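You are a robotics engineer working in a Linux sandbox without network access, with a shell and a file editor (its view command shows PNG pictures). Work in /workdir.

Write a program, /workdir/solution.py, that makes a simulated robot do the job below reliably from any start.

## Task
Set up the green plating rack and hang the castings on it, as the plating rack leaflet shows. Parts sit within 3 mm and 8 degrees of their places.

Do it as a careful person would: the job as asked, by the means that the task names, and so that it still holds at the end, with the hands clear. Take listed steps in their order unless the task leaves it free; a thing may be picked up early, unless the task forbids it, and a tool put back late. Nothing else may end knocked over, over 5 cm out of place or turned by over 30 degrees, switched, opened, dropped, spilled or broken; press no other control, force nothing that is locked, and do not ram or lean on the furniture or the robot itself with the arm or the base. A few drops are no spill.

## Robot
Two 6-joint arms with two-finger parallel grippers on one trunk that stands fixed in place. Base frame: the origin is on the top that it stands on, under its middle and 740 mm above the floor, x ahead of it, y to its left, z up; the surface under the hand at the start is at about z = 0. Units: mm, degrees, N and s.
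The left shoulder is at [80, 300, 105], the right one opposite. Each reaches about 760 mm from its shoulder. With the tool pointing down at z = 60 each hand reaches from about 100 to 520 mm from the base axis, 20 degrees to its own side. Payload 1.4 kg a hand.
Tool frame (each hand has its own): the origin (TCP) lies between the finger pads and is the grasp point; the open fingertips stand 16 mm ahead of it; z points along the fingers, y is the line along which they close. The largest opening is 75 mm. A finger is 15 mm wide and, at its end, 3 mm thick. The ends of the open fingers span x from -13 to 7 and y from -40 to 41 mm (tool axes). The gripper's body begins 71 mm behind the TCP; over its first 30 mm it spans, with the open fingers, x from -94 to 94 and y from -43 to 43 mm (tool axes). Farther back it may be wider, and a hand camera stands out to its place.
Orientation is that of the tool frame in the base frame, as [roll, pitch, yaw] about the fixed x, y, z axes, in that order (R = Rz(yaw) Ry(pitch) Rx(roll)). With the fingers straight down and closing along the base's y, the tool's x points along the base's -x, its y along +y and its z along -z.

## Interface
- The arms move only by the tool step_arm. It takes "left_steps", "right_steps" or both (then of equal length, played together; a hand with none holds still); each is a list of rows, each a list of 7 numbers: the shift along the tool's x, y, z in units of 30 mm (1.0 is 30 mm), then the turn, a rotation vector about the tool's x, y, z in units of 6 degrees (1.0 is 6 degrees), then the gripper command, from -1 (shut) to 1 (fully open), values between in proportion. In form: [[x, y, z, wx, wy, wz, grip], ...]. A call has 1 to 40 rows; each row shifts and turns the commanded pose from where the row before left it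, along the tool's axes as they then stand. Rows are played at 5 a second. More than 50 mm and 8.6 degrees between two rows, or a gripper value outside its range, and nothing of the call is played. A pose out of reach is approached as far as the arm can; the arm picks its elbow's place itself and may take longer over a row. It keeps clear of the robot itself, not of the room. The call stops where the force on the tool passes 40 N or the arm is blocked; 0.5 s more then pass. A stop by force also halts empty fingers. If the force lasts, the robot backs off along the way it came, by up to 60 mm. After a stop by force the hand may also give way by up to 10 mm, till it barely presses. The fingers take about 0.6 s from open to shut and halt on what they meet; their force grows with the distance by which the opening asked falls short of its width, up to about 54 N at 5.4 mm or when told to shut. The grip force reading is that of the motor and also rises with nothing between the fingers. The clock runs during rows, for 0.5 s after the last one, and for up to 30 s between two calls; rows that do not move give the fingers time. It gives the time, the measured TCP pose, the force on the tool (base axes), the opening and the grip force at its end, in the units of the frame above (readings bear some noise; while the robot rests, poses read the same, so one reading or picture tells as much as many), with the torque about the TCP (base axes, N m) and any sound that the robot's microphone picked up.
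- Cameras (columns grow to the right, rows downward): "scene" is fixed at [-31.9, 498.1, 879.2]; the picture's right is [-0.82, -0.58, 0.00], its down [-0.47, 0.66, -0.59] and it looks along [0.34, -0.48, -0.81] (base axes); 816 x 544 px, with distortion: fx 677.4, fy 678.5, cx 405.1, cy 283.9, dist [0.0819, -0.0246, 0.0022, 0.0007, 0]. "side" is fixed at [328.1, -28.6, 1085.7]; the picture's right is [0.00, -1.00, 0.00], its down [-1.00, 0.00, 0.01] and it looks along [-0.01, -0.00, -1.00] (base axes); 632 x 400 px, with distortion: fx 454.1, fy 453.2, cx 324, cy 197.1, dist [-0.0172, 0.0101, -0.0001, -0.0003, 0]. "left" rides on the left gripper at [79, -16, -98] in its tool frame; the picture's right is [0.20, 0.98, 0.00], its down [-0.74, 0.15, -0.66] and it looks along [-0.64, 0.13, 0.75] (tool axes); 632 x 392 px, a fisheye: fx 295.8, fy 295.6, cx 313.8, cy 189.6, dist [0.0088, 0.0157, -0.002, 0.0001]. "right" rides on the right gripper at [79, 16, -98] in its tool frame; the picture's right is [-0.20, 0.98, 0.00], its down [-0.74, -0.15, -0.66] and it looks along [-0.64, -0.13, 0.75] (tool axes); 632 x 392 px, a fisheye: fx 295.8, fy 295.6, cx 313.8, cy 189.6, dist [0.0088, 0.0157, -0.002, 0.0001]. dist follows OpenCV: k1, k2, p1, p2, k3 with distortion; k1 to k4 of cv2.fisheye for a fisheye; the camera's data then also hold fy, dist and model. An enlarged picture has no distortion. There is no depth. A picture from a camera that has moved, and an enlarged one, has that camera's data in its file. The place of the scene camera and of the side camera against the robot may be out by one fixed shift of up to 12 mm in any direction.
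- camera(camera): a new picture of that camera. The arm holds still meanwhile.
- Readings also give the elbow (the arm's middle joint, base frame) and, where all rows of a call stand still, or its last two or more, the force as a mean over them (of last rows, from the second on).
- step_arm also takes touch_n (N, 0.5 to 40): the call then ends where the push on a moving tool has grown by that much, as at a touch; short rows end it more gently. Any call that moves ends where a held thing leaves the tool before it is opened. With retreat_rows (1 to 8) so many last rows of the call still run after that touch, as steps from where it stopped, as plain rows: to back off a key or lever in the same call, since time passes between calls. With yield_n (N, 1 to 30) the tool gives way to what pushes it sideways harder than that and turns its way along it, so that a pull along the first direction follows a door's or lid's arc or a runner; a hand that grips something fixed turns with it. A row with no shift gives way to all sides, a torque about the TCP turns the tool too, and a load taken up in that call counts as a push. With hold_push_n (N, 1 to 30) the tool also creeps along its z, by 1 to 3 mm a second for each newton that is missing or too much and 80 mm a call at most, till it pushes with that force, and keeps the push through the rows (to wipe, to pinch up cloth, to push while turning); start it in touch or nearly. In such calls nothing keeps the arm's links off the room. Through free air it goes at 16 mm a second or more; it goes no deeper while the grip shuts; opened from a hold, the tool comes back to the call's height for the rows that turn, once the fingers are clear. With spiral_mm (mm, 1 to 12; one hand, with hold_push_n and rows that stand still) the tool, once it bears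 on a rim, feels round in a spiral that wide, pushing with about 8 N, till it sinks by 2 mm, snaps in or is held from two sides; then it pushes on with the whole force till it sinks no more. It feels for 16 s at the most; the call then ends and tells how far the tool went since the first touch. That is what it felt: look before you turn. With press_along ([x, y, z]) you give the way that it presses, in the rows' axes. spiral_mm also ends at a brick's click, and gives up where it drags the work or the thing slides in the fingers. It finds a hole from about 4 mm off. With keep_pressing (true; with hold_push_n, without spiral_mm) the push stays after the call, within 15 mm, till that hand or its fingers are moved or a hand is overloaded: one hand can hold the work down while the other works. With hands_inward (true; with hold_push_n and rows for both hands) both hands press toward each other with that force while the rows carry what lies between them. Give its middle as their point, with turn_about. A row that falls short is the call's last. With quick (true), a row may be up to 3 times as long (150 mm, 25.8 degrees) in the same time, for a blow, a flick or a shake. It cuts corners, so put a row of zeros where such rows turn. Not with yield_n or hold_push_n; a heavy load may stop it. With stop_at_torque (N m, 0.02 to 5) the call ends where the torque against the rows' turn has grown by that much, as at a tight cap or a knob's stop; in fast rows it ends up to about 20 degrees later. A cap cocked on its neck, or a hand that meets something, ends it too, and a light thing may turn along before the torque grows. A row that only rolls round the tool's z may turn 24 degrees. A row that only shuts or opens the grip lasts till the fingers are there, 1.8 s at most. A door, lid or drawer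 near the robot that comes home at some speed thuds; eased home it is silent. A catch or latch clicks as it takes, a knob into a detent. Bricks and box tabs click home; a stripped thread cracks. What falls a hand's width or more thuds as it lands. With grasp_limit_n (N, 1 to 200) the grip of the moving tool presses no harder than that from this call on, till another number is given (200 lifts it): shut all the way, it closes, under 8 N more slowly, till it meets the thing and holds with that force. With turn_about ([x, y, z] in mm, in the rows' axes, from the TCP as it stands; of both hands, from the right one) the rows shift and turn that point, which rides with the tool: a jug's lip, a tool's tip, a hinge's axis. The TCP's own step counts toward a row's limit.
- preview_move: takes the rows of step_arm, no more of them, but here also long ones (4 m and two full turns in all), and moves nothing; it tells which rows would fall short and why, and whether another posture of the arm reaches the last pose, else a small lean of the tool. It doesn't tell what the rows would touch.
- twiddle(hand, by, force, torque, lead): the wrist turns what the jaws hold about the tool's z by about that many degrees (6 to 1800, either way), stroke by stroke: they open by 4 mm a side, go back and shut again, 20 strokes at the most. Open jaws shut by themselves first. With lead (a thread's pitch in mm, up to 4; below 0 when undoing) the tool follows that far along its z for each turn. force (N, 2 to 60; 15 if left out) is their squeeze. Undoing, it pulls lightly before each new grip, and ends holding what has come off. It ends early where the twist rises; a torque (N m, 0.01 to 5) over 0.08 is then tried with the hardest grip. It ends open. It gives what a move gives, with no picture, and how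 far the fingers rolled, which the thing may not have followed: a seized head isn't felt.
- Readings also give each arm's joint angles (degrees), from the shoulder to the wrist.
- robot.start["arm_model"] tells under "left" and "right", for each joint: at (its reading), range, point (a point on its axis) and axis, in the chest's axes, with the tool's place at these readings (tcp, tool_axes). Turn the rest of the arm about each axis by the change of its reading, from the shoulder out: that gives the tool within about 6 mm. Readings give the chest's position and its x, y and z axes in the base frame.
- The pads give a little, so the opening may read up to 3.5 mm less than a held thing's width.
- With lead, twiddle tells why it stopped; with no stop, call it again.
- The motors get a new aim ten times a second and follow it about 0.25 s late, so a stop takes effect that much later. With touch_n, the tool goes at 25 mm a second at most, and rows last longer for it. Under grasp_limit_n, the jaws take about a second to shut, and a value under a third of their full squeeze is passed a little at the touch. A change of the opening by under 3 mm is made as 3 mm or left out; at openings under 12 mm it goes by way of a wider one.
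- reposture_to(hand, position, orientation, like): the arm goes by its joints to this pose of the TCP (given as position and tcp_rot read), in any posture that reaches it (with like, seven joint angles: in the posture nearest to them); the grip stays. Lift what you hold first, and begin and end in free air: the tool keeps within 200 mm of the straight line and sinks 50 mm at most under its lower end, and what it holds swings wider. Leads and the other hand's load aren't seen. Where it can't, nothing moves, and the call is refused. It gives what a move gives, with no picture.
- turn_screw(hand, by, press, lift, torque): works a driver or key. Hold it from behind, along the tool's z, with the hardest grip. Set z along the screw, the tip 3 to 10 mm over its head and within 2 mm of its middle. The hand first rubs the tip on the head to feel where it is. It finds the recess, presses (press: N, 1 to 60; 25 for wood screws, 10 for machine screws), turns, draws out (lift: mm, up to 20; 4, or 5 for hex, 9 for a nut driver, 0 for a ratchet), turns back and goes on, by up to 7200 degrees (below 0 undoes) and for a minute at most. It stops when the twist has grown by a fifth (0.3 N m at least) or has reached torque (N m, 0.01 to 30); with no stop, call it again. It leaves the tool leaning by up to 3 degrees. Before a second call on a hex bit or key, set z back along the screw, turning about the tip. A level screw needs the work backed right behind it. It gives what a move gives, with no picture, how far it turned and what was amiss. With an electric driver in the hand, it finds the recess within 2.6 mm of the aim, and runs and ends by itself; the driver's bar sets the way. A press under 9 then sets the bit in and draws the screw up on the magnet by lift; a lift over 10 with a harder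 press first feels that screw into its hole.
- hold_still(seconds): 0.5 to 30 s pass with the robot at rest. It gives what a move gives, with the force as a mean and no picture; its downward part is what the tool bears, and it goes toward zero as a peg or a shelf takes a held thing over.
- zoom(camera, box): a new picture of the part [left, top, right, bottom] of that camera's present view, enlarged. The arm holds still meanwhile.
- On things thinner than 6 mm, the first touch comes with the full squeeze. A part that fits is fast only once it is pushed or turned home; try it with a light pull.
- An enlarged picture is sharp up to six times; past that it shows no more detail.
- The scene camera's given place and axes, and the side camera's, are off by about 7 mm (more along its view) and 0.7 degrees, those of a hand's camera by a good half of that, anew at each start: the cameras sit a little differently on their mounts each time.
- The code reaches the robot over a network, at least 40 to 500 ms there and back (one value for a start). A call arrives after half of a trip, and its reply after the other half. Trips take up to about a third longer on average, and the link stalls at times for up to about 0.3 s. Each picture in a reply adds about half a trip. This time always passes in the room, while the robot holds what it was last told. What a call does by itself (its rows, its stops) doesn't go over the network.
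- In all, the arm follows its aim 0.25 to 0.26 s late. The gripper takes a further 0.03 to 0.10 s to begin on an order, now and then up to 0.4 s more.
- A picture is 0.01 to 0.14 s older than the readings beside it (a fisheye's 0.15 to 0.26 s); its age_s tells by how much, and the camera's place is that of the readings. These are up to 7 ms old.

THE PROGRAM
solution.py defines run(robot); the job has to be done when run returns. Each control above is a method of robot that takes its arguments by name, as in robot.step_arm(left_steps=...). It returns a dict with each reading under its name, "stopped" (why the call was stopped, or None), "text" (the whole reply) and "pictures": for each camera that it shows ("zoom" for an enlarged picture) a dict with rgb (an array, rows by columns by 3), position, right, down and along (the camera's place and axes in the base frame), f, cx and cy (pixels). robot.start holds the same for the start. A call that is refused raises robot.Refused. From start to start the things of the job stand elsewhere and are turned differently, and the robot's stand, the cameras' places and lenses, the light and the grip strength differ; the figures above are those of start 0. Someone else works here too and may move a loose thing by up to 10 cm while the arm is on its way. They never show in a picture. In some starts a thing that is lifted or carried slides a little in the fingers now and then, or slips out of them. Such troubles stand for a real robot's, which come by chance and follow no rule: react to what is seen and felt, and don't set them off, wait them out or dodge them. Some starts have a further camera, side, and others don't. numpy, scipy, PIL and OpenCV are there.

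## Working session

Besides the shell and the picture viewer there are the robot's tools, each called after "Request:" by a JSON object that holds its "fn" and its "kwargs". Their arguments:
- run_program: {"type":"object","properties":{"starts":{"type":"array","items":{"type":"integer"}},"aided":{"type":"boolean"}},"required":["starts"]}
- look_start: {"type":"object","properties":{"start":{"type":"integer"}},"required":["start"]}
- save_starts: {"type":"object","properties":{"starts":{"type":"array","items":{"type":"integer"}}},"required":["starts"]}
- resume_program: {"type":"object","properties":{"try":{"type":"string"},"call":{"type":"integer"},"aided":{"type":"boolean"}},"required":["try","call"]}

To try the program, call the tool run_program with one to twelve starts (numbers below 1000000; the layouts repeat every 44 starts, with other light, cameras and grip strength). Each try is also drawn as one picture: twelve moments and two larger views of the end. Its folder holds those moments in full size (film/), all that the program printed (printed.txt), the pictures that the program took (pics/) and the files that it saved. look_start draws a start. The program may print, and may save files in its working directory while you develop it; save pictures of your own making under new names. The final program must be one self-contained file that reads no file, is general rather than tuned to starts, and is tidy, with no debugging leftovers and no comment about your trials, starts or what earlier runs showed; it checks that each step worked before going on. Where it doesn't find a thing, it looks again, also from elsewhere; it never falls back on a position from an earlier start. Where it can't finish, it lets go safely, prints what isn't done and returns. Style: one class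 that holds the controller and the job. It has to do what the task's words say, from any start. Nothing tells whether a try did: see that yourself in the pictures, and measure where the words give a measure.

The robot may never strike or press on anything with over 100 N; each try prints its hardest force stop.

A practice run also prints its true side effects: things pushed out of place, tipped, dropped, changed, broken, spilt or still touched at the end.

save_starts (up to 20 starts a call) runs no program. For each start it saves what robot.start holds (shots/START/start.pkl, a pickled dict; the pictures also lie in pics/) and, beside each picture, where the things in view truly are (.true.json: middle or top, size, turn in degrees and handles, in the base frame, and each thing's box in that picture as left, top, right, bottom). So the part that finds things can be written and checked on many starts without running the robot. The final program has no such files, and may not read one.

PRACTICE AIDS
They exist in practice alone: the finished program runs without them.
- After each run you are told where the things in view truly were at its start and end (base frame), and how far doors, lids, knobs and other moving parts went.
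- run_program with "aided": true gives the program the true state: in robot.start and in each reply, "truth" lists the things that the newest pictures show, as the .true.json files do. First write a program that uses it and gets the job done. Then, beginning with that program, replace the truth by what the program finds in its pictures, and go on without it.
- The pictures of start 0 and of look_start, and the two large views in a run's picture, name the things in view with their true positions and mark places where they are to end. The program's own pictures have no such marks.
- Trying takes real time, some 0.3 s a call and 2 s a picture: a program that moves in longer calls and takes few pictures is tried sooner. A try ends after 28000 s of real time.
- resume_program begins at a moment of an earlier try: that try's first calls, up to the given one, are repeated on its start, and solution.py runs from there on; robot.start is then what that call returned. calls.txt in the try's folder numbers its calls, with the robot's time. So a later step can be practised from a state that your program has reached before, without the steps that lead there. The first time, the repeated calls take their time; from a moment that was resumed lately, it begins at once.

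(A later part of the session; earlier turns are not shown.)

```bash
cd /workdir && for s in 0 7 2; do ./lg.sh 21.$s | grep -E "held (medium|large|ring)|refit (medium|large|ring)|seen|held_miss|grip [0-9.]+ [0-9.]+ TRUE|MISS" | awk '/medium|large|ring/{p=1} p' | sed -E 's/fit#[0-9]+ //; s/ hoop//; s/ F \[[^]]*\]//; s/^\[[0-9]+\] //; s/(\.[0-9])[0-9]/\1/g' | grep -v "^grip" | cut -c1-80 | head -$([ $s = 7 ] && echo 62 || echo 16) | tail -$([ $s = 7 ] && echo 30 || echo 16); echo; done
```

```text
held medium .8 n134 [-1.2 -.1 -.1 1.3 -.6 1.1]
held medium .7 n130 [.0 -.0 -.1 .4 -1.6 .6]
refit medium .9 n42 [-.7 .1 .5 .0 .7 -4.3]
seen True [-4.4 .2 6.3] TRUE [-3.4 .9 6.4 -4 27.]
held_miss [-.3 .7 1.4 -.2 -.3 -.] TRUE [1.6 1.1 2.4 0 26.]
refit medium .8 n81 [1.9 -.2 -.2 -.0 1.8 1.0]
MISS medium [1.6 .9 .6] [1.9 1.9] yaw 2 TRUE [1.6 1.1 .4 2 26.]
held medium .8 n133 [-.1 -.1 -.0 -.4 -1.8 .0]
held medium .6 n126 [1 -.0 -.4 -.6 -1.5 -1.5]
refit medium .9 n32 [-1.1 .0 .4 -.0 .4 -2.0]
seen True [-2 1.2 7.] TRUE [-.6 2 7.4 -3 3.]
held_miss [0 .4 1.9 -.7 0 .9] TRUE [1.4 2.1 2.4 1 4.]
refit medium .8 n49 [.3 .0 -.2 .0 1.0 .1]
MISS medium [1.1 .8 .] [1.4 .4] yaw -0 TRUE [1.4 1.1 .4 -1 1.]
held medium .7 n140 [-.6 -.1 -.1 -.2 -2.5 -.3]
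held medium .6 n135 [.1 -.0 -.1 .4 -.8 .0]

refit medium .9 n65 [.4 -.1 .0 -.0 .5 .2]
MISS medium [1.6 .6 -.1] [1.7 2.4] yaw 0 TRUE [1.7 .6 -.6 0 3.]
held medium .8 n126 [.3 -.1 -.1 -.5 -3.7 .1]
held medium .6 n124 [.6 -.0 -.2 -.7 -.3 -.0]
held medium .6 n152 [-1.3 .2 .8 -.8 -1.2 2.3]
refit medium .7 n35 [-.7 .1 .3 -.1 1.0 -2.3]
seen True [-1.4 .4 6.1] TRUE [-.6 .4 6.4 -3 4.]
held_miss [.9 -.8 1.2 -.9 -.7 .] TRUE [1.5 -.5 1.4 0 2.]
refit medium .9 n40 [1.8 -.3 -.6 -.1 .2 -1.4]
MISS medium [2.7 .4 .1] [2.8 3.] yaw 3 TRUE [2.4 .5 .4 2 6.]
held large .7 n178 [1.0 .2 .6 .9 -2.2 -.5]
held large .7 n175 [-2.2 .0 .8 -1.5 -1.0 -1.3]
refit large .7 n39 [.6 .0 -.3 .0 .0 .9]
seen True [-2.8 -1.1 6.1] TRUE [-2.8 .1 6.5 3 4.]
held_miss [.6 -2 2 -.6 0 -.] TRUE [.3 -1.7 1.5 4 4.]
refit large .6 n73 [-.9 -.0 .1 -.1 .1 -2.5]
MISS large [-1.1 .8 1.8] [2.3 7.1] yaw 4 TRUE [1.1 2.3 .5 10 16.]
held large .7 n164 [-.2 .2 -.1 -1.8 1.3 -3.7]
held large .6 n180 [1.8 .1 -.3 -1.1 -2.7 .9]
held large .7 n182 [-.8 .1 .6 1.0 1.4 -1.3]
refit large .7 n37 [-2.1 -.5 .1 .0 .7 1.4]
seen True [-3.5 -.5 6.8] TRUE [-.8 1.2 6.5 8 21.]
held_miss [.2 -1 1.5 -.1 .1 .1] TRUE [3.2 .4 .5 9 19.]
refit large .6 n89 [-.7 -.2 -.6 -.1 .8 .6]
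MISS large [1.5 .4 .8] [1.8 5.6] yaw 5 TRUE [4.1 1.5 .5 10 21.]
held large .7 n169 [-1.5 -.0 -.9 -.0 -6.1 -1.2]
held large .7 n162 [-1.2 .1 .4 .2 -2.0 -1.7]
refit large .7 n65 [-1.0 -.3 -.0 .0 .8 .5]
seen True [-3.1 -1.2 6.] TRUE [-.1 .2 5.5 0 5.]
held_miss [-3.7 .2 1.9 .3 .8 -.4] TRUE [-2.2 2.1 1.5 2 7.]

held ring .8 n128 [1.0 -.0 -.6 .8 -1.9 .0]
held ring .7 n123 [-.6 .0 .2 -.0 1.3 -.5]
seen True [-4.1 1 5.7] TRUE [-2.6 1 6.1 -2 8.]
held_miss [-.4 .4 -.2 0 .1 -.1] TRUE [2.4 1 .1 -2 8.]
MISS ring [-.1 1.1 .9] [1.4 3.1] yaw 0 TRUE [2.4 1 .1 -1 10.]
held ring .8 n129 [1.3 -.0 -.3 1.5 -2.2 -.2]
held ring .7 n122 [.2 0 -.1 .7 -.6 -.7]
held ring .5 n147 [-.1 .0 .3 .2 3.6 .8]
held ring .7 n114 [-1.7 .2 .8 .2 7.4 -1.3]
seen True [-1.7 1.1 7.1] TRUE [-.6 1 7.1 -2 4.]
held_miss [.4 0 2.2 .2 .1 .1] TRUE [1.4 0 3.1 -2 5.]
MISS ring [.4 .9 1.] [1.4 2.2] yaw 2 TRUE [2.4 1 .1 2 10.]
```

```bash
cd /workdir && cat > a1.py <<'E'
import re,glob,numpy as np
for p in sorted(glob.glob('runs/02[1]*/log.txt')+glob.glob('runs/019*/log.txt')):
    L=open(p).read().split('\n');o=[]
    for a,b in zip(L,L[1:]):
        m=re.search(r'sight_part (ring|medium hoop|large hoop) v\d+(\w+) sc (\S+) n\d+ \[(.*)\]',a)
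        if m and ' is ' in b:
            f=np.array(m[4].split(),float);t=np.array(eval(b.split(' is ')[1]))
            o.append(f"{m[1][0]}{m[2][0]}{m[3][1:]}:{((f[3]-90-t[3])+90)%180-90:.0f},z{f[2]-t[2]:.0f}")
    print(p[5:15],' '.join(o))
import json
Y=[]
for s in range(32):
    T=json.load(open(glob.glob(f'shots/{s}/pics/*side*.true.json')[0]));T=T if isinstance(T,list) else T.get('things',T)
    y=[(t['yaw'],t.get('tilt',0)) for t in T if 'hoop' in t['name']]
    if y: Y.append((np.ptp((np.array(y)[:,0]-y[0][0]+90)%180),np.array(y)[:,1].max()))
print(Y)
E
python3 a1.py | sed 's/np.float64//g'
```

```text
Traceback (most recent call last):
  File "/workdir/a1.py", line 7, in <module>
    f=np.array(m[4].split(),float);t=np.array(eval(b.split(' is ')[1]))
                                              ~~~~^^^^^^^^^^^^^^^^^^^^
  File "<string>", line 1
    not where it was
              ^^
SyntaxError: invalid syntax
```

```bash
cd /workdir && sed -i "s/' is ' in b/' is [' in b/" a1.py && python3 a1.py | sed 's/np.float64//g; s/[()]//g'
```

```text
019_start0 
019_start2 
019_start3 
019_start4 
021_start0 mr.70:3,z0 mr.76:4,z-1 mr.78:4,z-1 mr.82:5,z-2 mr.75:4,z-2 mr.82:5,z-2 mr.77:4,z-2 mr.84:5,z-2 lr.48:-0,z-0 lr.62:-2,z-1 lr.32:9,z7 lr.20:4,z4 lr.20:1,z3
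021_start2 rl.24:0,z10 rl.18:-4,z5 rr.64:2,z-0 rr.68:2,z-1 rl.65:-4,z3 rl.32:-4,z2 rr.69:1,z-1 rr.75:3,z-1 rl.71:-4,z4 rl.53:-4,z3 rl.79:-1,z13 rl.74:-2,z12 rl.69:-1,z13 rl.80:-1,z13 rl.64:-3,z3 rl.28:-3,z2
021_start3 ml.61:-1,z4 ml.62:-2,z4 mr.74:2,z0 mr.75:3,z1 ml.67:1,z0 ml.72:1,z-0
021_start4 
021_start5 ll.37:2,z6 ll.40:-1,z8 lr.42:3,z0 lr.58:4,z1 ll.71:-6,z7 ll.70:-8,z6
021_start7 mr.75:2,z-0 mr.75:4,z-0 ml.69:-2,z4 ml.71:-3,z4 mr.72:3,z0 mr.78:4,z0 mr.71:1,z-2 mr.84:3,z-1 mr.82:6,z0 mr.76:6,z1 ll.44:-2,z3 ll.44:-3,z3 ll.74:-7,z1 ll.67:-9,z1 ll.64:1,z3 ll.48:0,z3
[0.0, 0.0, 0.0, 0.0, 0.0, 0.0, 0.0, 0.0, 0.0, 0.0, 0.0, 0.0, 0.0, 0.0, 0.0, 0.0, 0.0, 0.0, 0.0, 0.0, 0.0, 0.0, 0.0, 0.0, 0.0, 0.0, 0.0, 0.0, 0.0, 0.0, 0.0, 0.0, 0.0, 0.0, 0.0, 0.0, 0.0, 0.0, 0.0, 0.0, 0.0, 0.0, 0.0, 0.0, 0.0, 0.0, 0.0, 0.0, 0.0, 0.0, 0.0, 0.0, 0.0, 0.0, 0.0, 0.0, 0.0, 0.0, 0.0, 0.0, 0.0, 0.0, 0.0, 0.0]
```

```bash
cd /workdir && cp -r src old/src_021
cat > e1.py <<'E'
from ed import *
# --- p2
rep('''def support(view''','''def likeliest(fits, colour):
    """The first of these fits unless a later one is clearly better; None if none is good."""
    best = Bag(score=-1.)
    for found in fits:
        if found.score > best.score + .12 or found.score > GOOD_SCORE[colour] > best.score:
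            best = found
        if best.score > GOOD_SCORE[colour] + .12:
            break
    return best if best.score > GOOD_SCORE[colour] else None


def support(view''')
rep("""'pale': .02, 'dark': .03}
""","""'pale': .02, 'dark': .03}
GOOD_SCORE = {'green': .48, 'copper': .48, 'gold': .45, 'silver': .35}
""")
rep("GOOD_SCORE = {'green': .55, 'copper': .55, 'gold': .5, 'silver': .35}\n","THREADING = {'ring': 9.5, 'medium hoop': 11., 'large hoop': 11.}  # how high a casting is held to pass the prong's lip\n")
rep("frame(z=8, ry=-50)]","frame(z=9.3, ry=-150)]")
rep("""LIKENESSES = {""","""SHIFTING_GRASPS = [grasp(frame(0, -end * along, 1.5, rz=-90 * end), tilt, 1, 12, 6, 1 + along / 30)
                   for along, tilt in ((0, 0), (0, -20), (30, 0), (30, -20), (55, -10)) for end in (1, -1)]
LIKENESSES = {""")
rep("held=None, hold=None, width=0.","held=None, hold=None, first_hold=None, width=0.")
rep("base=None, thing=None) for x, top","base=None) for x, top")
rep("""base=bar,
                    thing=None) for (kind""","""base=bar)
                for (kind""")
rep("base=None, thing=None) for y","base=None) for y")
rep("    return bars + castings + hooks","    return [Bag(**vars(seat), thing=None, attempts=0) for seat in bars + castings + hooks]")
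rep("ATTEMPTS = 7","ATTEMPTS = 10")
# --- p4
rep('''    def look_at(self, name, points, margin):
        """A view of these points and so many mm around them."""''','''    def look_at(self, name, points, margin, detail=5):
        """A view of these points and so many mm around them, with at most `detail` pixels a mm."""''')
rep("                              5 * distance)","                              detail * distance)")
span('''        view = self.look_at(arm.name, apply(tool, shape.edges[:, :3]), 9)''','''    def viewpoints''','''        view = self.look_at(arm.name, apply(tool, shape.edges[:, :3]), 13)
        carry, nothing = carrier(arm.mount), np.zeros_like(view.hidden)
        cov = carry @ arm.mount_cov @ carry.T
        loose = cov + spread([.2, .2, .6, .05, .05, .05], arm.mount)
        starts = [slide(view, shape, tool @ frame(*depth * arm.mount[:3, 2]), loose, nothing)
                  for depth in np.linspace(-4.5, 4.5, 15) * np.sqrt(arm.mount_cov[2, 2])]
        found = fit(view, shape, tool, loose, nothing, (16, 12, 9, 7, 5, 4, 3), max(starts, key=lambda start: start[0])[1])
        if found.score > .6:
            gain = cov @ inv(loose)
            arm.mount = inv(frame(*gain @ twist(inv(tool) @ found.pose))) @ arm.mount
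            arm.mount_cov = inv(carry) @ (cov - gain @ (loose - found.cov) @ gain.T) @ inv(carry).T

''')
span('''    def calibrate_fixed_camera''','''    # ------------------------------------------------------------ finding''','''    def gauged_view(self, name):
        """A fixed camera's view of the rack, with the camera's pose measured against it; None if that fails."""
        view = self.look_at(name, apply(self.rack.pose, SHAPES['frame'].balls[:, :3]), 30)
        cov = spread([8, 8, 10, .6, .6, .6], inv(self.rack.pose) @ view.pose)
        found = fit(view, self.gauge_shape(), self.rack.pose, cov, self.masked(view, self.rack, *self.seated('bar')))
        view.pose = self.rack.pose @ inv(found.pose) @ view.pose
        return view if found.score > .5 and found.count > 200 else None

''')
rep('''            self.calibrate_fixed_camera(name)
''','''            if view := self.gauged_view(name):
                self.fixed[name] = view.pose
''')
span("    def look_at_thing","    def wide_views","")
rep("""        bars = [seat.thing for seat in self.seats if seat.kind == 'bar']

""","""
""")
rep("self.masked(view, self.rack, *bars), (20, 15, 11, 8, 6, 4, 3, 3))","self.masked(view, self.rack, *self.seated('bar')),\n                        (20, 15, 11, 8, 6, 4, 3, 3))")
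rep("shifts = [seat.pose[:3, 3] for seat in self.seats if seat.kind == 'bar' and seat.thing]","shifts = [thing.seat.pose[:3, 3] for thing in self.seated('bar')]")
rep('''    def missing(self''','''    def seated(self, kind):
        return [thing for thing in self.things if thing.kind == kind and thing.seat]

    def missing(self''')
rep("seat=None, on_rack=None))","seat=None, on_rack=None, place=None))")
rep("spread([1, 1.5, .7, 1, 2, 2]), self.masked(view))","spread([1, 1.5, .7, .1, .1, .1]), self.masked(view))")
# --- p5
rep("""            shifts = [(-42, 0, 14), (-21, 0, 7), (0, 0, 6)] if kind in RADIUS else [(0, 0, 34), (0, 0, 23)]
""","""            high = THREADING.get(kind)
            shifts = [(-42, 0, high + 5), (-21, 0, high), (-2, 0, high)] if high else [(0, 0, 34), (0, 0, 23)]
""")
rep("""            firsts = sorted(picks(thing, thing.pose, [(*pair, 0) for pair in pairs]), key=lambda pick: pick.cost)
""","""            shifts = itertools.product(self.arms, GRASPS[kind] + SHIFTING_GRASPS * (kind == 'bar'), [0])
            firsts = sorted(picks(thing, thing.pose, shifts), key=lambda pick: pick.cost)
""")
rep("""        pairs = list(itertools.product(self.arms, GRASPS[kind]))
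        finals = [(arm, grasp, reach.cost) for arm, grasp in pairs if (reach := self.best_seating(arm, seat, grasp))]
""","""        finals = [(arm, grasp, reach.cost) for arm, grasp in itertools.product(self.arms, GRASPS[kind])
                  if (reach := self.best_seating(arm, seat, grasp))]
""")
span('''    def sight_part(''','''    @staticmethod
    def holds_well''','''    def sight_part(self, arm, thing, near, doubt):
        """Measures a part anew, around the point `near`, with a hand's camera."""
        shape, is_bar = SHAPES[thing.kind], thing.kind == 'bar'
        points = apply(thing.pose, shape.balls[:, :3])
        view = self.look_at(arm.name, points[norm(points - near, axis=1) < 75], 5 + 4 * doubt, 3 if is_bar else 4.5)
        hidden = self.masked_for(view, thing)
        rest = {'bar': [.8, .4, .4, doubt / 2], 'hook': [doubt / 2, 1, 1, 2 * doubt]}.get(thing.kind, [doubt / 2, .2, .2, .2])
        found = likeliest((best_fit(view, shape, [thing.pose], sigmas, hidden) for sigmas in (
            [doubt, doubt, *rest], [2 * doubt, 2 * doubt, doubt, .5, .5, 3 * doubt])), shape.colour)
        if found:
            thing.pose = (self.refit(view, SHAPES['prongs'], thing, found, view) if is_bar else found).pose
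            thing.on_rack = inv(self.rack.pose) @ thing.pose
        return bool(found)

''')
span('''    def sight_held(''','''    def watch(''','''    def sight_held(self, arm, view=None):
        """Measures how the part lies between the fingers, allowing for its having tipped there."""
        kind, tool = arm.held.kind, self.tool_pose(arm)
        if not self.holds_well(arm):
            raise Setback(f'the {arm.name} hand has lost the {kind}')
        points = apply(arm.hold, SHAPES[kind].balls[:, :3])
        view = view or self.look_at(arm.name, apply(tool, points[points[:, 0] > -45]), 10, 4)
        self.carry_along()
        hidden = self.masked_for(view, arm.held)

        def tipped(tip, turns):
            guess = frame(z=12, ry=tip) @ frame(z=-12) @ arm.hold
            return fit(view, SHAPES[kind], tool @ guess, spread([2.5, .5, 2.5, *turns], inv(guess) @ frame(z=12)), hidden)

        ways = [(0, [.15] * 3)] * (kind in RADIUS) + [(tip, [.5, 5, .5]) for tip in sorted(range(-75, 76, 15), key=abs)]
        found = likeliest(itertools.starmap(tipped, ways), SHAPES[kind].colour)
        if not found:
            raise Setback(f'the {kind} has shifted in the {arm.name} hand')
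        arm.hold = inv(tool) @ found.pose
        self.carry_along()
        return found

''')
rep("""            found = fit(view, shape, thing.pose, spread([1.5] * 3 + SEAT_PLAY[thing.kind]), self.masked_for(view, thing))
        if not found or found.score < GOOD_SCORE[shape.colour]:
            return False""","""            ways = [[1.5] * 3 + [.15] * 3] * (thing.kind in RADIUS) + [[far] * 3 + SEAT_PLAY[thing.kind] for far in (1.5, 5)]
            found = likeliest((fit(view, shape, thing.pose, spread(way), self.masked_for(view, thing)) for way in ways),
                              shape.colour)
        if not found:
            return False""")
rep("""        cov = found.cov + spread([.35] * 3 + [.4 * play for play in SEAT_PLAY[thing.kind]], frame(*spot))
""","""        turns = [.15] * 3 if thing.kind in RADIUS else [.4 * play for play in SEAT_PLAY[thing.kind]]
        cov = found.cov + spread([.35] * 3 + turns, frame(*spot))
""")
rep("""            if not self.sight_part(arm, thing, reach.tool[:3, 3], doubt) and doubt > 1:
""","""            if on_rack:
                self.sight_rack(arm)
            elif not self.sight_part(arm, thing, reach.tool[:3, 3], doubt) and doubt > 1:
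""")
rep("""        arm.held, arm.width, arm.hold = thing, grasp.width, frame(*(hold - inv(grip))[:3] @ grip[:, 3] * [1, 0, 1]) @ inv(grip)
""","""        arm.held, arm.width = thing, grasp.width
        arm.hold = arm.first_hold = frame(*(hold - inv(grip))[:3] @ grip[:, 3] * [1, 0, 1]) @ inv(grip)
""")
span('''    def held_grasp''','''    def seat_part''','''    def set_down(self, arm, places):
        """Sets the held part on the table, at the handiest of these places; one that has tipped is swung down."""
        thing, places = arm.held, list(places)
        for hold in [arm.hold, arm.first_hold] + [inv(grasp.pose) for grasp in GRASPS[thing.kind] if thing.kind in RADIUS]:
            grasp = Bag(pose=inv(hold), width=arm.width)
            reaches = (self.best_reach(arm, thing.kind, pose, grasp, False, thing) for pose in places)
            if reach := cheapest(itertools.islice(filter(None, reaches), 15)):
                break
        else:
            raise Setback(f'no room to set the {thing.kind} down')
        target, tip = reach.tool, twist(arm.hold @ inv(hold)) * (thing.kind not in RADIUS)
        lowest = min(SHAPES[thing.kind].balls[:, :3], key=lambda point: apply(target @ arm.hold, point)[2])
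        ends = [apply(target @ frame(*share * tip) @ hold, lowest) for share in np.linspace(1, 0, 6)]
        swing = [frame(*ends[-1] - end) @ target for end in ends if ends[-1][2] - end[2] > 7] + [frame(z=7) @ target]
        self.make_way(arm, target)
        self.travel(arm, self.solve(arm, frame(z=28 / len(swing)) @ swing[0]))
        self.glide(arm, swing, free=False)
        arm.way_out = [frame(z=35) @ target]
        self.glide(arm, [target], 4., free=False)
        self.settle(arm, target, frame(*(target @ hold)[:3, 3]), [5, 5, 1, 1.5, 1.5, 5], False)
        self.in_doubt |= hold is not arm.hold
        arm.hold = hold
        self.let_go(arm)

    def bring(self, arm, place, tolerance=None, about=np.eye(4), look=False, pace=6., free=True):
        """Brings the held part to a pose in the rack's frame, with a fresh look if asked; tells whether it got there."""
        self.glide(arm, [self.rack.pose @ place @ inv(arm.hold)], pace, free)
        if norm(self.held_miss(arm, place, inv(arm.hold))[:3]) > 7:
            return False
        if look:
            self.sight_at_rack(arm, arm.held)
        if not tolerance:
            return True
        point = self.rack.pose @ frame(*(place @ about)[:3, 3])
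        self.settle(arm, self.rack.pose @ place @ inv(arm.hold), point, tolerance, free)
        return (abs(self.held_miss(arm, place, about)) < np.add(tolerance, 1.3)).all()

    def held_miss(self, arm, place, about=np.eye(4)):
        """How far the held part's point `about` is from where it would be at `place`, in the rack's axes."""
        point = self.rack.pose @ frame(*(place @ about)[:3, 3])
        return twist(inv(point) @ self.tool_pose(arm) @ arm.hold @ inv(self.rack.pose @ place) @ point)

    def lay_bar(self, arm, place):
        """Dips the bar's near end into its pocket, slides it to the pocket's end wall, and lowers the far end."""
        end = np.sign(inv(arm.hold)[1, 3])
        corner = frame(0, end * 115.5, -9)

        def tilted(along, up, tilt):
            return place @ corner @ frame(0, end * along, up, rx=-end * tilt) @ inv(corner)

        return (self.bring(arm, tilted(-5.5, 22, 3), [.8, 2, 2.5, .8, 2, .4], look=True)
                and self.bring(arm, tilted(-5, 9, 3), [.8, 3, 2.5, .8, 2, .4], frame(y=-end * 60), free=False)
                and self.bring(arm, tilted(2, 8, 3), pace=3., free=False)
                and self.bring(arm, tilted(1.5, 0, 0), pace=3., look=True, free=False)
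                and abs(self.held_miss(arm, place)[2:4]) @ [1, 2] < 9)

    def hang_casting(self, arm, place):
        """Threads the casting over the prong's lip and lowers it on to the prong."""
        high = THREADING[arm.held.kind]
        return (self.bring(arm, frame(-21, 0, high) @ place, [4, 1.8, 1.8, 4, 3, 3])
                and self.bring(arm, frame(-2, 0, high) @ place, [2, 2, 3, 4, 2.5, 2], look=True)
                and self.bring(arm, frame(-.3, 0, 1) @ place, [.6, 1.2, 1.3, 4, 2.5, 2], look=True, pace=3., free=False))

    def plant_hook(self, arm, place):
        """Lowers the hook's stem into the socket."""
        tip = frame(z=-24)
        return (self.bring(arm, frame(z=23) @ place, [.6, .6, 2, 1, 1, 3], tip, look=True)
                and self.bring(arm, frame(z=12) @ place, [1, 1, 3, 1, 1, 3], tip, pace=3., free=False)
                and self.bring(arm, frame(z=-1) @ place, pace=3., look=True, free=False)
                and (abs(self.held_miss(arm, place)) < [3, 3, 6, 7, 7, 15]).all())

''')
rep("reach = self.best_seating(arm, seat, self.held_grasp(arm))","reach = self.best_seating(arm, seat, Bag(pose=inv(arm.hold), width=arm.width))")
rep("thing.seat, seat.thing, thing.on_rack = seat, thing, place","thing.seat, seat.thing, thing.on_rack, thing.place = seat, thing, place, place")
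span('''    def inspect(''','''    def turn_hook''','''    def inspect(self, arm, seat):
        """Checks with the hands' cameras that a part has stayed in its seat."""
        if not self.sight_at_rack(arm, seat.thing):
            self.forget(seat.thing)
            raise Setback(f'the {seat.kind} has not stayed in its seat')
        if seat.kind in RADIUS:
            seat.thing.on_rack = seat.thing.place

    def review(self):
        """Measures all that is on the rack with the fixed cameras, which see best how far along its prong a casting is."""
        self.park(self.arms[0], 75)
        self.park(self.arms[1])
        views = [view for name in sorted(self.fixed, reverse=True) if (view := self.gauged_view(name))]
        for thing in [seat.thing for seat in self.seats if seat.thing]:
            shape, sightings, misses = SHAPES[thing.kind], [], 0
            shifts = [3, .5, .15] if thing.kind in RADIUS else [.5, .5, .5]
            known = Bag(pose=thing.pose, cov=spread(shifts + SEAT_PLAY[thing.kind], inv(thing.on_rack) @ frame(*thing.on_rack[:3, 3])))
            for view in views:
                found = fit(view, shape, known.pose, known.cov, self.masked_for(view, thing), (5, 4, 3, 3))
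                if found.count > 25 and found.score > GOOD_SCORE[shape.colour]:
                    known = found
                    sightings.append(found)
                misses += found.count > 25 and found.score < .25
            thing.on_rack = inv(self.rack.pose) @ known.pose
            if misses and not sightings:
                print(f'a {thing.kind} has left its seat')
                self.forget(thing)
        self.carry_along()

''')
rep("**dict.fromkeys(RADIUS, [1., 4., 6.])}","**dict.fromkeys(RADIUS, [1., 1., 6.])}")
span('''    # ------------------------------------------------------------ the job''','''def run(robot)''','''    def take_hold(self, seat):
        """Closes the handier hand on a part that is on the rack, and gives that arm."""
        choice = cheapest([Bag(arm=arm, grasp=grasp, cost=grasp.cost + reach.cost)
                           for arm, grasp in itertools.product(self.arms, GRASPS[seat.kind])
                           if (reach := self.best_reach(arm, seat.kind, seat.thing.pose, grasp, True, seat.thing))])
        if not choice:
            raise Setback(f'no room to put the {seat.kind} right')
        self.pick(choice.arm, seat.thing, choice.grasp)
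        return choice.arm

    def shift_casting(self, seat):
        """Moves a casting along its prong, and turns it square."""
        arm, thing = self.take_hold(seat), seat.thing
        for pose in (thing.on_rack, thing.place):
            self.bring(arm, frame(z=3.5) @ pose, pace=3., free=False)
        self.bring(arm, frame(z=.8) @ thing.place, [.5, 1.2, 1.2, 4, 1.5, 1.5], pace=3., free=False)
        self.let_go(arm)
        self.inspect(arm, seat)

    def take_out(self, seat):
        """Takes a part that does not sit well off the rack again."""
        arm = self.take_hold(seat)
        arm.held.seat = seat.thing = None
        arm.way_out = self.way_in(seat.kind, self.tool_pose(arm), True)[-2::-1]
        self.back_out(arm)
        self.sight_held(arm)

    # ------------------------------------------------------------ the job

    def is_done(self, seat, limits=(2.2, 5.5)):
        return bool(seat.thing) and (np.array(self.seat_miss(seat)) < limits).all()

    def needs_work(self, seat):
        blocked = seat.base and not seat.base.thing or any(other.thing and other.base is seat for other in self.seats)
        return not self.is_done(seat) and not blocked and seat.attempts < ATTEMPTS

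    def fetch(self, seat):
        """Takes up a part for a seat, or moves one to where it can be taken up the right way."""
        plan = not self.in_doubt and self.plan(seat)
        if not plan:
            self.survey()
            plan = self.plan(seat)
        if not plan:
            seat.attempts += 3
            raise Setback(f'no {seat.kind} can be taken')
        self.tries.append((plan.arm.name, plan.grasp, plan.thing.pose[:3, 3]))
        self.pick(plan.arm, plan.thing, plan.grasp)
        self.lift(plan.arm)
        if plan.via is not None:
            self.set_down(plan.arm, [plan.via])

    def work_on(self, seat):
        if any(arm.held for arm in self.arms):
            raise Setback('a hand is not free')
        if seat.thing:
            {'bar': self.take_out, 'hook': self.turn_hook}.get(seat.kind, self.shift_casting)(seat)
        else:
            self.fetch(seat)
        for arm in self.arms:
            if arm.held:
                self.seat_part(arm, seat)
                self.inspect(arm, seat)

    def free_hand(self, arm):
        """Brings a hand clear and empty."""
        if arm.held and arm.held.seat:
            self.let_go(arm)
        if arm.held and not self.holds_well(arm):
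            self.forget(arm.held)
            arm.held = None
            self.set_grip(arm, arm.width + SPARE_OPENING)
        self.back_out(arm)
        if arm.held:
            self.set_down(arm, self.free_places(arm.held))

    def attempt(self, step, *arguments, tries=1):
        """Runs a step, again after a setback if there are tries left, and tells whether it came through."""
        for _ in range(tries):
            try:
                step(*arguments)
                return True
            except (Setback, self.robot.Refused) as setback:
                print(setback)
        return False

    def complete(self, seats):
        """Works on these seats, and checks them, till none needs any more."""
        while any(self.needs_work(seat) for seat in seats):
            for seat in seats:
                while self.needs_work(seat):
                    seat.attempts += 1
                    if not self.attempt(self.work_on, seat):
                        self.recover()
            self.attempt(self.review, tries=2)

    def recover(self):
        for arm in self.arms:
            self.attempt(self.free_hand, arm, tries=4)

    def run(self):
        if self.attempt(self.get_ready, tries=3):
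            for step in range(len(PARTS)):
                self.complete([seat for seat in self.seats if seat.kind in PARTS[:step + 1]])
        for seat in self.seats:
            if not self.is_done(seat, (3, 8)):
                print(f'not done: a {seat.kind} is', 'not quite in its place' if seat.thing else 'missing from the rack')


''')
# --- dbg
rep("""hidden=cv2.imencode('.png',hidden)[1],
        im=cv2.imencode('.jpg',over(view,[(shape,r.pose)],400,hidden=hidden,txt=f'#{n} {who} {k} {r.score:.2f}'))[1]))""","hidden=cv2.imencode('.png',hidden)[1]))")
rep("who=sys._getframe(2).f_code.co_name;","who=next(n for i in range(2,9) if (n:=sys._getframe(i).f_code.co_name) not in('<genexpr>','tipped','likeliest'));")
rep("[1,93,","[1,90,")
rep("    def held_miss(s,arm,p): m=super().held_miss(arm,p);L('  held_miss',m.round(1),'F',D.last[arm.name+'_force'],truly(D.seat));D.near=1;return m\n","""    def bring(s,arm,p,*a,**k):
        r=super().bring(arm,p,*a,**k);D.near=1;D.lm=(s.held_miss(arm,p).round(1),truly(D.seat))
        if not r: L('  BLOCKED',*D.lm,'F',D.last[arm.name+'_force'])
        return r
    def let_go(s,arm):
        if D.near: L('  before',*D.lm)
        super().let_go(arm)
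    def review(s):
        super().review()
        if D.tc<D.calls-2: s.set_grip(s.arms[0],s.arms[0].grip)
        for t in s.seats:
            if t.thing and (t.kind==D.seat.kind or not s.is_done(t)): L('  REVIEW',t.kind,(inv(t.pose)@t.thing.on_rack)[:3,3].round(1),'%.0f'%s.seat_miss(t)[1],'yaw %.0f'%((heading(t.thing.on_rack)+90)%180-90),truly(t))
""")
rep("L('  MISS',seat.kind,","seat.kind in RADIUS or L('  MISS',seat.kind,")
rep("""        for v in s.overviews: v.cache={}
        pickle.dump(dict(fits=D.fits,obs=D.obs,""","""        for v in s.overviews: v.cache={}
        for k in range(0,len(D.obs),200): pickle.dump(D.obs[k:k+200],open(f'obs{k:04d}.pkl','wb'))
        pickle.dump(dict(fits=D.fits,""")
rep("'turn_hook','take_out')","'turn_hook','take_out','shift_casting','review')")
rep("if 'start' not in k: rec(","if 'start' not in k: rec(")
E
python3 e1.py && python3 - <<'E'
s=open('/workdir/v.py').read()
s=s.replace("def load(r): return pickle.load(open(rundir(r)+'/dbg.pkl','rb'))","""def load(r):
    D=pickle.load(open(rundir(r)+'/dbg.pkl','rb'))
    if 'obs' not in D: D['obs']=[o for p in sorted(glob.glob(rundir(r)+'/obs*.pkl')) for o in pickle.load(open(p,'rb'))]
    return D
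def fitview(D,n):
    f=D['fits'][n];v=getview(D,f['v']);v.pose=f['cam'];return f,v,cv2.imdecode(f['hidden'],0),SHAPES.get(f['kind']) or (hand_shape(75.) if f['kind']=='dark' else SHAPES['frame'])
def fitim(D,n,S):
    f,v,h,sh=fitview(D,n);return over(v,[(sh,f['pose'])],S,hidden=h,txt=f"#{n} {f['who']} {f['score']:.2f}")""")
i=s.index("            F=[D['fits']");j=s.index("    show(ims")
s=s[:i]+"""            F=[int(a)] if a.isdigit() else range(*map(int,a.split(':'))) if ':' in a else [n for n,f in enumerate(D['fits']) if a in f['who']+' '+f['kind']]
            ims+=[fitim(D,n,S) for n in F]
"""+s[j:]
open('/workdir/v.py','w').write(s)
E
cat > sm.sh <<'E'
#!/bin/bash
./lg.sh $1 | grep -E "REVIEW|PRINT|text|BLOCKED|take_out|shift_cast|turn_hook|Error|via \(|MOVED" | grep -v '!! [a-z]' | sed -E 's/ F \[.*//; s/^\[[0-9]+\] REVIEW (.)[a-z ]*/\1/; s/PRINT //; s/ hoop//; s/grasp.*via/via/; s/ degrees//; s/the arm would meet//; s/ yaw / y/; s/ TRUE (.*) [-0-9.]+\]/ T\1]/; s/array//' | grep -v "arm stopped" | cut -c1-${2:-110} | awk '{printf "%s; ",$0}' | cut -c1-${3:-2500}; echo
E
echo 'NOSIDE=False;MAXBAD=8;ATTEMPTS=5
def main(j):
    j.run()' > t.py; ./mk.sh; python3 -m pyflakes solution.py 2>/dev/null | head; grep -n "def get_ready" -A16 src/p4.py; cat dv.py | head -12
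```

```text
1974 solution.py
385:    def get_ready(self):
386-        for arm in self.arms:
387-            self.get_in_step(arm)
388-            self.sight_fingers(arm)
389-            self.drive(arm, [arm.q + [0, -22, 0, 0, 0, 0], PARKED - [0, 0, 15, 0, 0, 0], PARKED])
390-        for name in self.fixed:
391-            self.overview(name)
392-        self.map_walls()
393-        self.find_rack()
394-        self.things.append(self.rack)
395-        for arm in self.arms:
396-            self.calibrate_arm(arm)
397-        self.park(self.arms[0], 75)
398-        for name in self.fixed:
399-            if view := self.gauged_view(name):
400-                self.fixed[name] = view.pose
401-
import pickle,json,glob,time,sys
open('/tmp/all.py','w').write(''.join(open(f).read() for f in sorted(glob.glob('/workdir/src/p*.py'))));exec(compile(open('/tmp/all.py').read(),'/tmp/all.py','exec'))
np.set_printoptions(suppress=True,linewidth=200,precision=2)
def mkview(p,C=None,k=1):
    if C is None:
        R=np.array([p['right'],p['down'],p['along']]).T;u,_,v=np.linalg.svd(R);C=frame(*p['position']);C[:3,:3]=u@v
    rgb=p['rgb'] if k==1 else cv2.resize(p['rgb'],None,fx=k,fy=k,interpolation=cv2.INTER_AREA)
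    return Bag(rgb=rgb,f=p['f']*k,centre=(np.array([p['cx'],p['cy']])+.5)*k-.5,pose=C,cache={},hidden=np.zeros(rgb.shape[:2],np.uint8))
def over(v,items,size=420,crop=True,hidden=None,txt=''):
    hd=v.hidden if hidden is None else hidden
    U=[outline(v,s,T,hd)[1] for s,T in items];h,w=v.rgb.shape[:2];lo=np.zeros(2);n=max(h,w)
    if crop and items:
```

```bash
cd /workdir && cat > e1.py <<'E'
from ed import *
rep('''    def get_ready(self):
        for arm in self.arms:
            self.get_in_step(arm)
            self.sight_fingers(arm)
            self.drive(arm, [arm.q + [0, -22, 0, 0, 0, 0], PARKED - [0, 0, 15, 0, 0, 0], PARKED])
        for name in self.fixed:
            self.overview(name)
        self.map_walls()
        self.find_rack()
        self.things.append(self.rack)
''','''    def raise_arm(self, arm):
        self.get_in_step(arm)
        self.sight_fingers(arm)
        self.drive(arm, [arm.q + [0, -22, 0, 0, 0, 0], PARKED - [0, 0, 15, 0, 0, 0], PARKED])

    def get_ready(self):
        """Finds the rack, and calibrates the arms and the cameras on it."""
        for name in self.fixed:
            self.overview(name)
        self.map_walls()
        self.find_rack()
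        self.things = [self.rack]
''')
rep('''        if self.attempt(self.get_ready, tries=3):''','''        for arm in self.arms:
            self.attempt(self.raise_arm, arm)
        if self.attempt(self.get_ready, tries=3):''')
rep("ways = [(0, [.15] * 3)] * (kind in RADIUS) + [(tip, [.5, 5, .5]) for tip in sorted(range(-75, 76, 15), key=abs)]",
"askew = 3 if kind in RADIUS else .5\n        ways = [(0, [.15] * 3)] * (kind in RADIUS) + [(tip, [askew, 5, askew]) for tip in sorted(range(-75, 76, 15), key=abs)]")
rep("D=Bag(tm={},","D=Bag(near=0,tc=0,tm={},")
E
python3 e1.py && ./mk.sh && python3 - <<'E'
import ast,builtins,sys
src=''.join(open(f'/workdir/src/p{i}.py').read() for i in range(6));t=ast.parse(src)
cls=[n for n in t.body if isinstance(n,ast.ClassDef) and n.name=='PlatingRackJob'][0]
meth={n.name for n in cls.body if isinstance(n,ast.FunctionDef)};st={n.attr for n in ast.walk(cls) if isinstance(n,ast.Attribute) and isinstance(n.ctx,ast.Store)}
used={n.attr for n in ast.walk(cls) if isinstance(n,ast.Attribute) and isinstance(n.value,ast.Name) and n.value.id=='self'}
print('undefined',used-meth-st,'unused',meth-used)
names={n.id for n in ast.walk(t) if isinstance(n,ast.Name) and isinstance(n.ctx,ast.Load)};d={n.id for n in ast.walk(t) if isinstance(n,ast.Name) and not isinstance(n.ctx,ast.Load)}|{n.name for n in ast.walk(t) if isinstance(n,(ast.FunctionDef,ast.ClassDef))}|{n.arg for n in ast.walk(t) if isinstance(n,ast.arg)}|{(n.asname or n.name) for n in ast.walk(t) if isinstance(n,ast.alias)}
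print(names-d-set(dir(builtins)),'unused',d-names-meth)
E
cat > chk.py <<'E'
import ast,builtins,sys
src=''.join(open(f'/workdir/src/p{i}.py').read() for i in range(6));t=ast.parse(src)
cls=[n for n in t.body if isinstance(n,ast.ClassDef) and n.name=='PlatingRackJob'][0]
meth={n.name for n in cls.body if isinstance(n,ast.FunctionDef)};st={n.attr for n in ast.walk(cls) if isinstance(n,ast.Attribute) and isinstance(n.ctx,ast.Store)}
used={n.attr for n in ast.walk(cls) if isinstance(n,ast.Attribute) and isinstance(n.value,ast.Name) and n.value.id=='self'}
print('undefined',used-meth-st,'unused',meth-used-{'run','__init__'})
names={n.id for n in ast.walk(t) if isinstance(n,ast.Name) and isinstance(n.ctx,ast.Load)};d={n.id for n in ast.walk(t) if isinstance(n,ast.Name) and not isinstance(n.ctx,ast.Load)}|{n.name for n in ast.walk(t) if isinstance(n,(ast.FunctionDef,ast.ClassDef))}|{n.arg for n in ast.walk(t) if isinstance(n,ast.arg)}|{(n.asname or n.name) for n in ast.walk(t) if isinstance(n,ast.alias)}
print(names-d-set(dir(builtins)),'unused',d-names-meth)
E
```

```text
1979 solution.py
undefined set() unused {'run', '__init__'}
{'setback'} unused {'_'}
```

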